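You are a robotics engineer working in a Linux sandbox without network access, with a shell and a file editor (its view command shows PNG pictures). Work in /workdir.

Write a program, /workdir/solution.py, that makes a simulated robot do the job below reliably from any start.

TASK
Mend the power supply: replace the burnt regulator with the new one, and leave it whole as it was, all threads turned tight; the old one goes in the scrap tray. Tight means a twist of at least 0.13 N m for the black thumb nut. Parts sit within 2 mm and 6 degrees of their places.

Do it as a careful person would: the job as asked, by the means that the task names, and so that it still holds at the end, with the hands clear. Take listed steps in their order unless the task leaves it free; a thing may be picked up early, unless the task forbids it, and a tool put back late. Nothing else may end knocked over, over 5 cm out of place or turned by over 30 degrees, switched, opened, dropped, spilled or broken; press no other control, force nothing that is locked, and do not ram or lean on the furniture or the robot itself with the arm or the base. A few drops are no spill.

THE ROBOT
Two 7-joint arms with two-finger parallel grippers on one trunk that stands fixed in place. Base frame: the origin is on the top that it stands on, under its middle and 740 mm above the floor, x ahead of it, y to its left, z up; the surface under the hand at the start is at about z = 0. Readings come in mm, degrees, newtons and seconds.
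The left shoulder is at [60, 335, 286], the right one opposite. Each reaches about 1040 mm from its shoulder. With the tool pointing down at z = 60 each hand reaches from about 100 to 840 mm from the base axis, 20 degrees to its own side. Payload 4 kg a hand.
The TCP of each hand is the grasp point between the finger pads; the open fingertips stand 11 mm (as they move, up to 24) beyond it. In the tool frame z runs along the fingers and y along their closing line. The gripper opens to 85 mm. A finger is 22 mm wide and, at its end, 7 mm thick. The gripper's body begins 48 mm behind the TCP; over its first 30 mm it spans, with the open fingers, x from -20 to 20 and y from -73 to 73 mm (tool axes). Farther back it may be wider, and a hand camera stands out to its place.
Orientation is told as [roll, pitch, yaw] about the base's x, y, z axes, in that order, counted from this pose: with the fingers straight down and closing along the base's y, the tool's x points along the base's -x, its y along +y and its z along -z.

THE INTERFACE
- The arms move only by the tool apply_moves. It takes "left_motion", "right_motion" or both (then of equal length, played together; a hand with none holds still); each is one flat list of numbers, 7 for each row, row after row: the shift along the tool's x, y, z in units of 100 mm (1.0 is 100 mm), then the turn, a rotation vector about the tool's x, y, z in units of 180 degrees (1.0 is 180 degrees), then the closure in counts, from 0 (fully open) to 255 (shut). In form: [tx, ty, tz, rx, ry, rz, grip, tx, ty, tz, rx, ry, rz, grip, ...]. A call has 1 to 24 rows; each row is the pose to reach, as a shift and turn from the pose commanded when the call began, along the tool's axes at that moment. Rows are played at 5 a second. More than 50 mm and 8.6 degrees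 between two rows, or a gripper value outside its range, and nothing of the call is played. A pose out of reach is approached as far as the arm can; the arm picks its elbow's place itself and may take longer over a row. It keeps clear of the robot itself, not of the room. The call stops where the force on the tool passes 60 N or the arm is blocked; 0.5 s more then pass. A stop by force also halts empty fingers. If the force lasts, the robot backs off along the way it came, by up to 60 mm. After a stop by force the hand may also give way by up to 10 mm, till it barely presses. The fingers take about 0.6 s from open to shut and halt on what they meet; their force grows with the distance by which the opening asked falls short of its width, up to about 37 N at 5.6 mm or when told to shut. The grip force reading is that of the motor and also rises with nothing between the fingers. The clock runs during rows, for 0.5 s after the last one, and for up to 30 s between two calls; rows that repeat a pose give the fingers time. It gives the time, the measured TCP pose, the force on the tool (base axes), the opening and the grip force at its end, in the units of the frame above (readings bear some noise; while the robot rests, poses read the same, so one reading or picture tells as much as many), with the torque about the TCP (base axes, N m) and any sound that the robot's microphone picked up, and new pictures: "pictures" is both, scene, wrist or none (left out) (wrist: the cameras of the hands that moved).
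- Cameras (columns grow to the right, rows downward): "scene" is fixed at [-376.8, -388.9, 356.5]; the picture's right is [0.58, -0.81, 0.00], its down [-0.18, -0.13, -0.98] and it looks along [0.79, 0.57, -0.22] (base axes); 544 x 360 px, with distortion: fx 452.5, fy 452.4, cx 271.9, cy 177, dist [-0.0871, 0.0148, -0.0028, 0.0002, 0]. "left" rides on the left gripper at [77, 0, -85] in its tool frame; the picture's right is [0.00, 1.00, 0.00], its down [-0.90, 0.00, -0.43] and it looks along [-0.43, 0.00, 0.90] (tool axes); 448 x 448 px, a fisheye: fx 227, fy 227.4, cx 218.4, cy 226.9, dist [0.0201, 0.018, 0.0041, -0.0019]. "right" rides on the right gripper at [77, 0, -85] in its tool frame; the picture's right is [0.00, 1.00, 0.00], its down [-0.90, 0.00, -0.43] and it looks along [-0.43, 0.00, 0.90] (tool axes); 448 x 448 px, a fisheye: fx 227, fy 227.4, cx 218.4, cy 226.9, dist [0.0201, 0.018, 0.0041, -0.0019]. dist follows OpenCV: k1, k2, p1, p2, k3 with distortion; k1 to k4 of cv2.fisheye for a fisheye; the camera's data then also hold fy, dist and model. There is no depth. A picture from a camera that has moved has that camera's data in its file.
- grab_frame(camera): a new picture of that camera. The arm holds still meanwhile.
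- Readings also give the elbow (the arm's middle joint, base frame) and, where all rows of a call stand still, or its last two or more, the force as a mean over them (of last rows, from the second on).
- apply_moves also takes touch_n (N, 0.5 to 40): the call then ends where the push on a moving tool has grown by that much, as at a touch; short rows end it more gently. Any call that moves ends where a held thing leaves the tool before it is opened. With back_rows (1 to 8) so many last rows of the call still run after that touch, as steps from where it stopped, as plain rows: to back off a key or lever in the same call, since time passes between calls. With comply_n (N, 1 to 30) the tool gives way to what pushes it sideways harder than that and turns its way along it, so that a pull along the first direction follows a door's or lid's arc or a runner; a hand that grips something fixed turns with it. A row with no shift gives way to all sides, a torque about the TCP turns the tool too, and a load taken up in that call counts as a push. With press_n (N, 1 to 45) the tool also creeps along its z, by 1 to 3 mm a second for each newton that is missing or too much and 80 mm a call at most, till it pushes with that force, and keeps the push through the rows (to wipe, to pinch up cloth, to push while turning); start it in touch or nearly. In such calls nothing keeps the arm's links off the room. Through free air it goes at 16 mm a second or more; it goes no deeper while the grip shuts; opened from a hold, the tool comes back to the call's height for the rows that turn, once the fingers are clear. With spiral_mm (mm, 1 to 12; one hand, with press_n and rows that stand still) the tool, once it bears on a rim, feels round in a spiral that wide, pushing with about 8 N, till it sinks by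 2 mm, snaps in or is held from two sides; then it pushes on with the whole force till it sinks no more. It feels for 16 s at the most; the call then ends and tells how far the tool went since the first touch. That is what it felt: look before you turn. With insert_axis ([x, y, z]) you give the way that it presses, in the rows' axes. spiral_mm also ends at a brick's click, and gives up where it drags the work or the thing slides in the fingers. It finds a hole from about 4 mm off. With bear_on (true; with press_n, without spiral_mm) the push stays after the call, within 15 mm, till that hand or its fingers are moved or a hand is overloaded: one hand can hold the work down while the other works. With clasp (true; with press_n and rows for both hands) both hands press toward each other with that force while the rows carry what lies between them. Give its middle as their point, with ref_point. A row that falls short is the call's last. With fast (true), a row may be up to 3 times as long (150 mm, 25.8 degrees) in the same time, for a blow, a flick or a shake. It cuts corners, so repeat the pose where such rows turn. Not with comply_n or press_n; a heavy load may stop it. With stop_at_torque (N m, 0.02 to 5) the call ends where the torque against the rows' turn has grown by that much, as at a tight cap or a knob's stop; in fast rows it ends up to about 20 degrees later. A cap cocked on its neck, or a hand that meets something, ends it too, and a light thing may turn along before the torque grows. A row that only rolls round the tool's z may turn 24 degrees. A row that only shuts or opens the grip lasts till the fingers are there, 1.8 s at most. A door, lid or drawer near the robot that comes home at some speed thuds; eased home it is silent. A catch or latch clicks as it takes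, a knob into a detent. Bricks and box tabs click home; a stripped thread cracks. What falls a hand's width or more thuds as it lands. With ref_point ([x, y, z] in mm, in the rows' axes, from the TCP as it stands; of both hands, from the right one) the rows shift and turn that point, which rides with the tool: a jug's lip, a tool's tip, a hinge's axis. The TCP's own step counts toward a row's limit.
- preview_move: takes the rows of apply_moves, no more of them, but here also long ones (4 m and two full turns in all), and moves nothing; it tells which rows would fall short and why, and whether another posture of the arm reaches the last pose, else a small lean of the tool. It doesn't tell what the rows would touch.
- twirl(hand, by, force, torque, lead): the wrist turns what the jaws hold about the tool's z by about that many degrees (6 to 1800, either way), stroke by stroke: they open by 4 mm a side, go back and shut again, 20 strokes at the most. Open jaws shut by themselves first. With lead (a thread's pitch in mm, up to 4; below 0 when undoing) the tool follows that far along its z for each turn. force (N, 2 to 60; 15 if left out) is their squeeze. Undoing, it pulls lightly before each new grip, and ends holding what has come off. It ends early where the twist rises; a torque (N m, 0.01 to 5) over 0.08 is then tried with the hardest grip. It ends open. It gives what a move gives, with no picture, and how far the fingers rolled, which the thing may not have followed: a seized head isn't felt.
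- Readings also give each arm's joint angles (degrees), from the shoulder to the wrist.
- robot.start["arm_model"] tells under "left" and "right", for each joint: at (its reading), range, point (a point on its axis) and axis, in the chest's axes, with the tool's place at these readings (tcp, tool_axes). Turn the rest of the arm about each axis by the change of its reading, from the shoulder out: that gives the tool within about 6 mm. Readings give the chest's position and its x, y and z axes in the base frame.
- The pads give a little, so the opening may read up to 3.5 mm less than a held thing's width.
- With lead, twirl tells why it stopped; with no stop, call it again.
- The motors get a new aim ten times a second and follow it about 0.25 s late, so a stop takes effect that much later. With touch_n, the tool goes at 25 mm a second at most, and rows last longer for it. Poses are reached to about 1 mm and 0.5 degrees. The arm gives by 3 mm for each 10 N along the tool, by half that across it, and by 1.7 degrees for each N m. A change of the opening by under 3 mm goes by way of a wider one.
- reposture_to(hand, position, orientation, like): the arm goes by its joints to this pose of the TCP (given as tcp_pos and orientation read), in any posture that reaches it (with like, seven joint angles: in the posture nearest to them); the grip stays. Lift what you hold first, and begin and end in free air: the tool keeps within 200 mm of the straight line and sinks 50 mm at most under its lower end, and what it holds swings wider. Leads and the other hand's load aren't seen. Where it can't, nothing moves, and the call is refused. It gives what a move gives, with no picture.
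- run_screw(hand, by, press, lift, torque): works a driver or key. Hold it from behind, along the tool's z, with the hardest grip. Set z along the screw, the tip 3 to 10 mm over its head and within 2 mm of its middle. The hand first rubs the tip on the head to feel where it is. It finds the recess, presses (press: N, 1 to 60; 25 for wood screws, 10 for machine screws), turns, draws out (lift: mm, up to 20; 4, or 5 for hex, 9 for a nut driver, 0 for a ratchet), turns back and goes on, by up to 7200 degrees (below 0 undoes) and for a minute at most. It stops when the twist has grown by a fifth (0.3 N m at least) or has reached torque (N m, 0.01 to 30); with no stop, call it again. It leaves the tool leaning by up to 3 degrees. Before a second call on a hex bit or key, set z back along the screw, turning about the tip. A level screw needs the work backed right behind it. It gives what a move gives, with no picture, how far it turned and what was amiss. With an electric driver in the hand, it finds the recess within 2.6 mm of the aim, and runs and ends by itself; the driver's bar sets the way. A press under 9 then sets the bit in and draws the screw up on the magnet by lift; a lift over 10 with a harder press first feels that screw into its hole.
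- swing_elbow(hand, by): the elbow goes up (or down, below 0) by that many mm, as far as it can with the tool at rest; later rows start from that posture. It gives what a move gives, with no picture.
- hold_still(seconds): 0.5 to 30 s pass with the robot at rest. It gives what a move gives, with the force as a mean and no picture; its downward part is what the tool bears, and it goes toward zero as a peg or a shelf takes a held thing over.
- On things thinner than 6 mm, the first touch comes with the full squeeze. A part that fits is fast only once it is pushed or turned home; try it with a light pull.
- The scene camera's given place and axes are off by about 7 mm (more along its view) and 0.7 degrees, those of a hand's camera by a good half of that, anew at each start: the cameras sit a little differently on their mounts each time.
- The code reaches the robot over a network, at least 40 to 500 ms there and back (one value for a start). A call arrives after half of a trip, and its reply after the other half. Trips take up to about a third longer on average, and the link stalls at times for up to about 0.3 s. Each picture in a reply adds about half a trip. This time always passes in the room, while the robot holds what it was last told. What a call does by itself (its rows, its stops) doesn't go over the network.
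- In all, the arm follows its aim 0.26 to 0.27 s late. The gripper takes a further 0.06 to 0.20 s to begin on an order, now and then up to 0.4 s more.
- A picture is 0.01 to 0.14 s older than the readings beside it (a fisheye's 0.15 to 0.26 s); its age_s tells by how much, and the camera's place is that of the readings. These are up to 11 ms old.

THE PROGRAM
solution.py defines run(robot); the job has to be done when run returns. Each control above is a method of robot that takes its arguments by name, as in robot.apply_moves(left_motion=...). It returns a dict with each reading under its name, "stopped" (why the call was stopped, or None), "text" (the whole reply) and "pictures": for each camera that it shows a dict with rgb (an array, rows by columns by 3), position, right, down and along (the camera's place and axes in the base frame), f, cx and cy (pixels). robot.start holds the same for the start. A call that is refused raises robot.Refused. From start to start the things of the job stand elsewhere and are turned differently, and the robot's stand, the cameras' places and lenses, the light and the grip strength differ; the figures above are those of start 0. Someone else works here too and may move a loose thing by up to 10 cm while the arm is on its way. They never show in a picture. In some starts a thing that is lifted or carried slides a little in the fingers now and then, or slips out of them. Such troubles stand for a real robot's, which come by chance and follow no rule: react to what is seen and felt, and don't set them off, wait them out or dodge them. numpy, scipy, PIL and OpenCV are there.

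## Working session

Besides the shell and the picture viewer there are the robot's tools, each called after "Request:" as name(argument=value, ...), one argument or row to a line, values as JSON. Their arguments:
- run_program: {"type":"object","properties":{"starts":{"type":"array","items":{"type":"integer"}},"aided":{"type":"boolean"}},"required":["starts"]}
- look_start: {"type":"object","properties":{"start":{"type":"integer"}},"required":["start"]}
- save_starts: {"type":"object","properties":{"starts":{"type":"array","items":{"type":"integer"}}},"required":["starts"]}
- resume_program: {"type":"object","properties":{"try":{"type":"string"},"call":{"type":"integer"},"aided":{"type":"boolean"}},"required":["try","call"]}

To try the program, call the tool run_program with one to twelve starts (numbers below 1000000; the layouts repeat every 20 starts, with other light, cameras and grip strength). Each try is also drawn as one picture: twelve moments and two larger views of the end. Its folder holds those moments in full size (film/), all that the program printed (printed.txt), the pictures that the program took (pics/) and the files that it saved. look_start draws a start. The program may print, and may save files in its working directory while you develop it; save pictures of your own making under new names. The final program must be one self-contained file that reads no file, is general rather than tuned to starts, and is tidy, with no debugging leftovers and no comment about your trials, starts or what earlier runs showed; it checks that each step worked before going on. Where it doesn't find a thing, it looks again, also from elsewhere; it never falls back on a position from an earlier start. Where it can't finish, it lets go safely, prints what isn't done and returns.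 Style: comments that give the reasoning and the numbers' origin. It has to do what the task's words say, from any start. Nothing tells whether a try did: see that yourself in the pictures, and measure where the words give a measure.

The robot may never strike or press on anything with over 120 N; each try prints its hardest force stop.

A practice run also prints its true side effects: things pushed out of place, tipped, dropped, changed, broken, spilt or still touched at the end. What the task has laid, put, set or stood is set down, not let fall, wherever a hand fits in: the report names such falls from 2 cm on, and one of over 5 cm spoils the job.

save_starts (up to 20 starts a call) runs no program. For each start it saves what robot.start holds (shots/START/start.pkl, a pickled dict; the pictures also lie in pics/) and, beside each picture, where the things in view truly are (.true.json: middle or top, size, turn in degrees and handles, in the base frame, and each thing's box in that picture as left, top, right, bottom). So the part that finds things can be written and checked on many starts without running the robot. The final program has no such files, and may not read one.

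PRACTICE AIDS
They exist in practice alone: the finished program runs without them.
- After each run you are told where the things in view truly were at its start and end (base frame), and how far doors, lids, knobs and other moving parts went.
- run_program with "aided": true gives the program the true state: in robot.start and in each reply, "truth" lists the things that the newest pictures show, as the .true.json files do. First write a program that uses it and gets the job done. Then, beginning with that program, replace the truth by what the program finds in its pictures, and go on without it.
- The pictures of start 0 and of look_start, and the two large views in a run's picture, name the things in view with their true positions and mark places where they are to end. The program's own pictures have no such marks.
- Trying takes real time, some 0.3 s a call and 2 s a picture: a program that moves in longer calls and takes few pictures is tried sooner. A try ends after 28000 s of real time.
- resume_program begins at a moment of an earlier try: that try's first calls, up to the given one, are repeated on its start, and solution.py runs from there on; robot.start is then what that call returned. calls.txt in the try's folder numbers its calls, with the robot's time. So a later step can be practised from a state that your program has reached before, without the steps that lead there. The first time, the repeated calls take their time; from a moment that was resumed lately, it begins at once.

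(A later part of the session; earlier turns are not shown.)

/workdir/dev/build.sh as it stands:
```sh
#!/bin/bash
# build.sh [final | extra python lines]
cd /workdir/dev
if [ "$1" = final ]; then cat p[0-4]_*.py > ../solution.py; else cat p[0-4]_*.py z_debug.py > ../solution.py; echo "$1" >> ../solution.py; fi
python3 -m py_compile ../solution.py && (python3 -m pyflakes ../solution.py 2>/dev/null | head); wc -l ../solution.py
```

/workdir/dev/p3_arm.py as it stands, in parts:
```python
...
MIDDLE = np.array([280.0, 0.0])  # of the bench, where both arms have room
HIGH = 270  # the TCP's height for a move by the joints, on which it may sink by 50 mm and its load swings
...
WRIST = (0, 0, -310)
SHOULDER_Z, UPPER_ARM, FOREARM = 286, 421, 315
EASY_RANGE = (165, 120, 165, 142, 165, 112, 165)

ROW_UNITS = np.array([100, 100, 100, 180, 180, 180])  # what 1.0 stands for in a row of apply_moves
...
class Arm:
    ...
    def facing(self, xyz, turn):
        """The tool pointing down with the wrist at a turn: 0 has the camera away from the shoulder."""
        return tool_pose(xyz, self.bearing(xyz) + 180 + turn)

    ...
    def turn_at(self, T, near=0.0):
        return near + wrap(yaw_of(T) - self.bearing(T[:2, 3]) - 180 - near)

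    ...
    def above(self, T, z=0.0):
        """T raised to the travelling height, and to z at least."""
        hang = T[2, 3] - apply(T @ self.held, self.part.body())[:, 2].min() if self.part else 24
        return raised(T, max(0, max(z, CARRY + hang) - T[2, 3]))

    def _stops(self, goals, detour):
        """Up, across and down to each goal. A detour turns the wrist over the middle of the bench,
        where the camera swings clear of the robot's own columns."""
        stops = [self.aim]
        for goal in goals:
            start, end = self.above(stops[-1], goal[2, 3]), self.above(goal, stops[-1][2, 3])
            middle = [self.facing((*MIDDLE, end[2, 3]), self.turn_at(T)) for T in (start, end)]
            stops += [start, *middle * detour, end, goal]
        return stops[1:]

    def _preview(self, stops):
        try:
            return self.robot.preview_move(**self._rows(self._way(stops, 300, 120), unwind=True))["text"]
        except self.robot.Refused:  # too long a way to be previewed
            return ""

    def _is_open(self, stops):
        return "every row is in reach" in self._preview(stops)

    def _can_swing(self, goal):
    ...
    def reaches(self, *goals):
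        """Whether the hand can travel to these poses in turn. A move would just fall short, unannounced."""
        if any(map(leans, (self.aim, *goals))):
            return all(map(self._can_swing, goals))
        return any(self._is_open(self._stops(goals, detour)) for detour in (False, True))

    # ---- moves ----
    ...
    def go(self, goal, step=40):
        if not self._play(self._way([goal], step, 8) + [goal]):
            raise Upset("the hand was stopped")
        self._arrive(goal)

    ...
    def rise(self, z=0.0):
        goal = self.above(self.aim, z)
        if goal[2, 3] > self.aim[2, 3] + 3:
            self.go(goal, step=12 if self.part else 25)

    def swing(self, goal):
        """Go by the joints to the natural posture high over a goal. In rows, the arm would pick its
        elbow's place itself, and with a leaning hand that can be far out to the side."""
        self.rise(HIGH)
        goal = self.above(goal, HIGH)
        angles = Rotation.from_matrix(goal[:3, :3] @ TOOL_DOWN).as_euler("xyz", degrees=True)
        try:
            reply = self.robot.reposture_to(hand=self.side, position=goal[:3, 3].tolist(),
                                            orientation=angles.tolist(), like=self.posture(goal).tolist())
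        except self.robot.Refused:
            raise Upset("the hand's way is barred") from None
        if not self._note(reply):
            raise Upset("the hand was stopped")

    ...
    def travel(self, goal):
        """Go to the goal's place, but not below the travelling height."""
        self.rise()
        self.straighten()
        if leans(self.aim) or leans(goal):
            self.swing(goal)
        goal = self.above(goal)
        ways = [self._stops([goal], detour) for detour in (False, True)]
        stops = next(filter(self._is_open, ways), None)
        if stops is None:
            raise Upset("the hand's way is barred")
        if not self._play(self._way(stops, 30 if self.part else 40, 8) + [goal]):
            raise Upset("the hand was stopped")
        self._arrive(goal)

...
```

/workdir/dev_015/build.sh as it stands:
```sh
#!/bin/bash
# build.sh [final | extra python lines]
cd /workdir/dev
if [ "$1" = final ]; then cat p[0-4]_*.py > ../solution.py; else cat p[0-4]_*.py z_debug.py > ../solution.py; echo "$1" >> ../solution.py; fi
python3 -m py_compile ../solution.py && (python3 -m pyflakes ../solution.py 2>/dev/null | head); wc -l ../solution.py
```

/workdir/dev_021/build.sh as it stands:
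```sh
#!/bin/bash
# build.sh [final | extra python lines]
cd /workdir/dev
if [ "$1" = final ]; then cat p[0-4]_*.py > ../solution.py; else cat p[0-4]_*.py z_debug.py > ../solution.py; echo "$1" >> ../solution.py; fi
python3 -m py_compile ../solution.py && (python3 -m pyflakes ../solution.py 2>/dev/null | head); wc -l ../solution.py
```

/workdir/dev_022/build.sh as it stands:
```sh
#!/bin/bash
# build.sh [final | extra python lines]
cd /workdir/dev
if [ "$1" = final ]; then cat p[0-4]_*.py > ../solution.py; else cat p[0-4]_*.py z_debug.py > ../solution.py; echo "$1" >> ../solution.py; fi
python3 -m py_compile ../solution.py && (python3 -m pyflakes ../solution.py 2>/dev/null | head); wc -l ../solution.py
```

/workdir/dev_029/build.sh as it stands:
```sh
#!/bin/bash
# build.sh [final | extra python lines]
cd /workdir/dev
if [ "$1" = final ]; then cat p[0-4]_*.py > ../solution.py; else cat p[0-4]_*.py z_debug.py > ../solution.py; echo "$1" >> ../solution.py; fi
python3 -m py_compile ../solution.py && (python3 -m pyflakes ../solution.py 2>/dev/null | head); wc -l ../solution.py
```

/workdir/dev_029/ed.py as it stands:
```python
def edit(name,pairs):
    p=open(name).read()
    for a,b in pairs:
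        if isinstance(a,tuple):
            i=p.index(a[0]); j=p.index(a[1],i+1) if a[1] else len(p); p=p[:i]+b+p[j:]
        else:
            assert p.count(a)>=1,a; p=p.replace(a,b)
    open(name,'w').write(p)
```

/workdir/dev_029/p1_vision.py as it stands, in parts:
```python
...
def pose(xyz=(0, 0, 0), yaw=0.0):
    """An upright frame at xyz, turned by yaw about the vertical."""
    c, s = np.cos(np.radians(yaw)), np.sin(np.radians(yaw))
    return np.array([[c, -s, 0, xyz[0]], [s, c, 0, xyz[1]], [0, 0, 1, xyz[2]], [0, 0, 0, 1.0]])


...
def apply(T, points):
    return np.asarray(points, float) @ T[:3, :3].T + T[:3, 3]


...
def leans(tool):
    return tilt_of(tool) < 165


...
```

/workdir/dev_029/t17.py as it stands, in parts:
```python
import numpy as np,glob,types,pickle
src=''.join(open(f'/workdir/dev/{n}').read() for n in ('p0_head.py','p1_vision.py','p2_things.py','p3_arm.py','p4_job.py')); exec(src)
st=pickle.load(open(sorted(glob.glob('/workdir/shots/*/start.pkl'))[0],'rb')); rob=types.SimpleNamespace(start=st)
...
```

View /workdir/runs/029_start155/film.png

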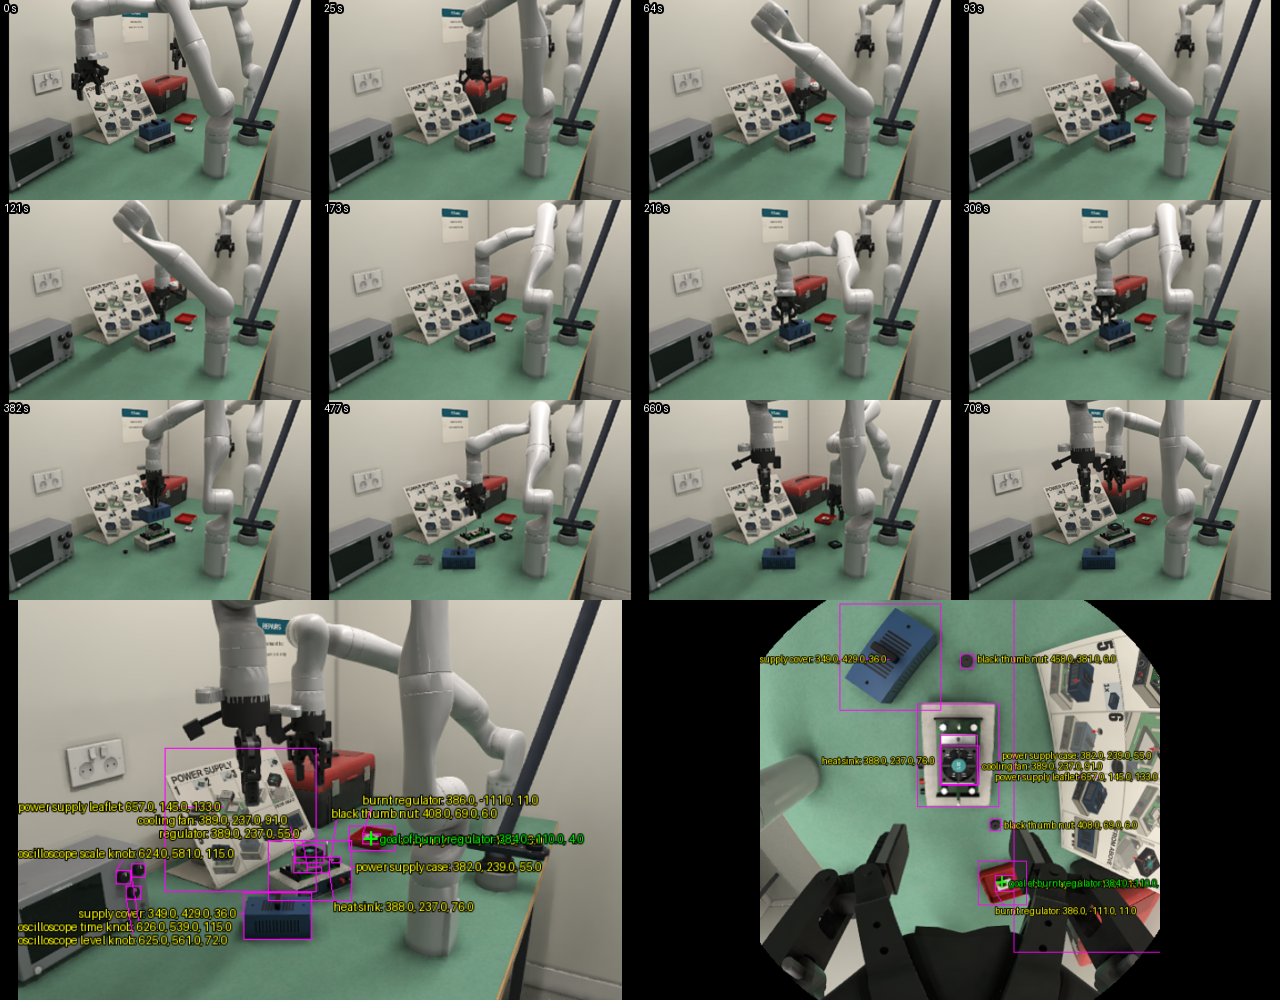

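```bash
cd /workdir/dev; export OMP_NUM_THREADS=1; cat > e32.py <<'EOF'
from ed import edit
edit('p3_arm.py',[
('''SHOULDER_Z, UPPER_ARM, FOREARM = 286, 421, 315
''','''SHOULDER_Z, UPPER_ARM, FOREARM = 286, 421, 315
STRETCH = UPPER_ARM + FOREARM - 20
'''),
(('''    def _stops(self, goals, detour):''','''    def _preview(self, stops):'''),
'''    def _climb(self, T, z):
        """The stops from T up to the travelling height and on to z. Far out, the arm has to draw in to get higher."""
        high = self.above(T, z)
        out = apply(high, WRIST) - (*self.shoulder, SHOULDER_Z)
        excess = 1 - np.sqrt(STRETCH ** 2 - out[2] ** 2) / np.hypot(*out[:2])
        return [self.above(T), pose(-excess * out * (1, 1, 0)) @ high] if excess > 0 else [high]

    def _stops(self, goals, detour):
        """Up, across and down to each goal. A detour turns the wrist over the middle of the bench,
        where the camera swings clear of the robot's own columns."""
        stops = [self.aim]
        for goal in goals:
            up, down = self._climb(stops[-1], goal[2, 3]), self._climb(goal, stops[-1][2, 3])[::-1]
            middle = [self.facing((*MIDDLE, down[0][2, 3]), self.turn_at(T)) for T in (up[-1], down[0])]
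            stops += [*up, *middle * detour, *down, goal]
        return stops[1:]

'''),
('''    def _is_open(self, stops):
        return "every row is in reach" in self._preview(stops)
''','''    def _route(self, goals):
        """The stops of an open way to the goals, or None."""
        ways = (self._stops(goals, detour) for detour in (False, True))
        return next((stops for stops in ways if "every row is in reach" in self._preview(stops)), None)
'''),
('''        return any(self._is_open(self._stops(goals, detour)) for detour in (False, True))
''','''        return self._route(goals) is not None
'''),
('''        goal = self.above(self.aim, z)
        if goal[2, 3] > self.aim[2, 3] + 3:
            self.go(goal, step=12 if self.part else 25)
''','''        for goal in self._climb(self.aim, z):
            if goal[2, 3] > self.aim[2, 3] + 3:
                self.go(goal, step=12 if self.part else 25)
'''),
('''        goal = self.above(goal, HIGH)
        angles''','''        goal = self._climb(goal, HIGH)[-1]
        angles'''),
('''        if leans(self.aim) or leans(goal):
            self.swing(goal)
        goal = self.above(goal)
        ways = [self._stops([goal], detour) for detour in (False, True)]
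        stops = next(filter(self._is_open, ways), None)
        if stops is None:
''','''        goal = self.above(goal)
        stops = None if leans(self.aim) or leans(goal) else self._route([goal])
        if stops is None:
            self.swing(goal)
            stops = self._route([goal])
        if stops is None:
'''),
])
EOF
python3 e32.py; sed -n '/def _climb/,/---- moves/p' p3_arm.py; cat x_drop2.py; cat t17.py | head -30
```

```text
    def _climb(self, T, z):
        """The stops from T up to the travelling height and on to z. Far out, the arm has to draw in to get higher."""
        high = self.above(T, z)
        out = apply(high, WRIST) - (*self.shoulder, SHOULDER_Z)
        excess = 1 - np.sqrt(STRETCH ** 2 - out[2] ** 2) / np.hypot(*out[:2])
        return [self.above(T), pose(-excess * out * (1, 1, 0)) @ high] if excess > 0 else [high]

    def _stops(self, goals, detour):
        """Up, across and down to each goal. A detour turns the wrist over the middle of the bench,
        where the camera swings clear of the robot's own columns."""
        stops = [self.aim]
        for goal in goals:
            up, down = self._climb(stops[-1], goal[2, 3]), self._climb(goal, stops[-1][2, 3])[::-1]
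            middle = [self.facing((*MIDDLE, down[0][2, 3]), self.turn_at(T)) for T in (up[-1], down[0])]
            stops += [*up, *middle * detour, *down, goal]
        return stops[1:]

    def _preview(self, stops):
        try:
            return self.robot.preview_move(**self._rows(self._way(stops, 300, 120), unwind=True))["text"]
        except self.robot.Refused:  # too long a way to be previewed
            return ""

    def _route(self, goals):
        """The stops of an open way to the goals, or None."""
        ways = (self._stops(goals, detour) for detour in (False, True))
        return next((stops for stops in ways if "every row is in reach" in self._preview(stops)), None)

    def _can_swing(self, goal):
        """Only a preview knows whether the goal is clear of the robot itself."""
        text = self._preview(self._stops([goal], False)) if self.at_ease(goal) else ""
        return "every row is in reach" in text or "another posture of the arm reaches" in text

    def reaches(self, *goals):
        """Whether the hand can travel to these poses in turn. A move would just fall short, unannounced."""
        if any(map(leans, (self.aim, *goals))):
            return all(map(self._can_swing, goals))
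        return self._route(goals) is not None

    # ---- moves ----
def _rng(job): return _S.setdefault('rng',np.random.default_rng(int(abs(job.robot.start['right_tcp_pos'][0]*1000+job.robot.start['left_tcp_pos'][1]*77))+SEED))
def dropper(i):
    def f(job,part=None):
        rng=_rng(job)
        if 'plan' not in _S: _S['plan']=list(rng.choice(DROPS,COUNT,replace=False)); log('PLAN',_S['plan'])
        if i in _S['plan']:
            _S['plan'].remove(i); plan_drop('rows',int(rng.uniform(*ROWS[i>6]))+0.5)
        name,g,a=list(_steps(job))[i]
        r=g(*a); _S['inject']=None; return r
    return f
SEED=0; DROPS=[1,2,3,4,5,6]; COUNT=2; ROWS=[(4,20),(3,36)]
HOOK={i:dropper(i) for i in range(1,13)}
import numpy as np,glob,types,pickle
src=''.join(open(f'/workdir/dev/{n}').read() for n in ('p0_head.py','p1_vision.py','p2_things.py','p3_arm.py','p4_job.py')); exec(src)
st=pickle.load(open(sorted(glob.glob('/workdir/shots/*/start.pkl'))[0],'rb')); rob=types.SimpleNamespace(start=st)
for side in ('left','right'):
    a=Arm(rob,side); m=st['arm_model'][side]
    def fk(q):
        T=np.eye(4)
        for ax,p,d in zip(m['axis'],m['point'],q-np.array(m['at'])):
            T=T@pose(p)@twist(np.r_[0,0,0,np.array(ax)*d])@pose(-np.array(p))
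        X=np.eye(4); X[:3,:3]=np.array(m['tool_axes']).T; X[:3,3]=m['tcp']; return raised(T@X,286)
    rng=np.random.default_rng(0); worst=[]
    for _ in range(200):
        T=pose((rng.uniform(250,450),a.sign*rng.uniform(0,300),rng.uniform(0,200)),rng.uniform(0,360))@twist(np.r_[0,0,0,rng.uniform(-45,45,2),0])@tool_pose((0,0,0),0)
        q=a.posture(T)
        if 3<q[3]<145: e=untwist(inv(T)@fk(q)); worst.append([np.linalg.norm(e[:3]),np.linalg.norm(e[3:])])
    print(side,len(worst),np.max(worst,0).round(2),a.posture(a.tool).round(0),a.reading('joint angles'))
```

```bash
cd /workdir/dev; ./build.sh "$(cat x_drop2.py; cat <<'EOF'
DROPS=[7,8,9,10,11,12]
_r2=run
def run(robot):
    global COUNT
    if any(t['name']=='supply cover' and np.hypot(t['centre'][0]-389,t['centre'][1]-235)<4 for t in robot.start['truth'] if 'centre' in t): COUNT=0
    _r2(robot)
EOF
)"
```

```text
2049 ../solution.py
```

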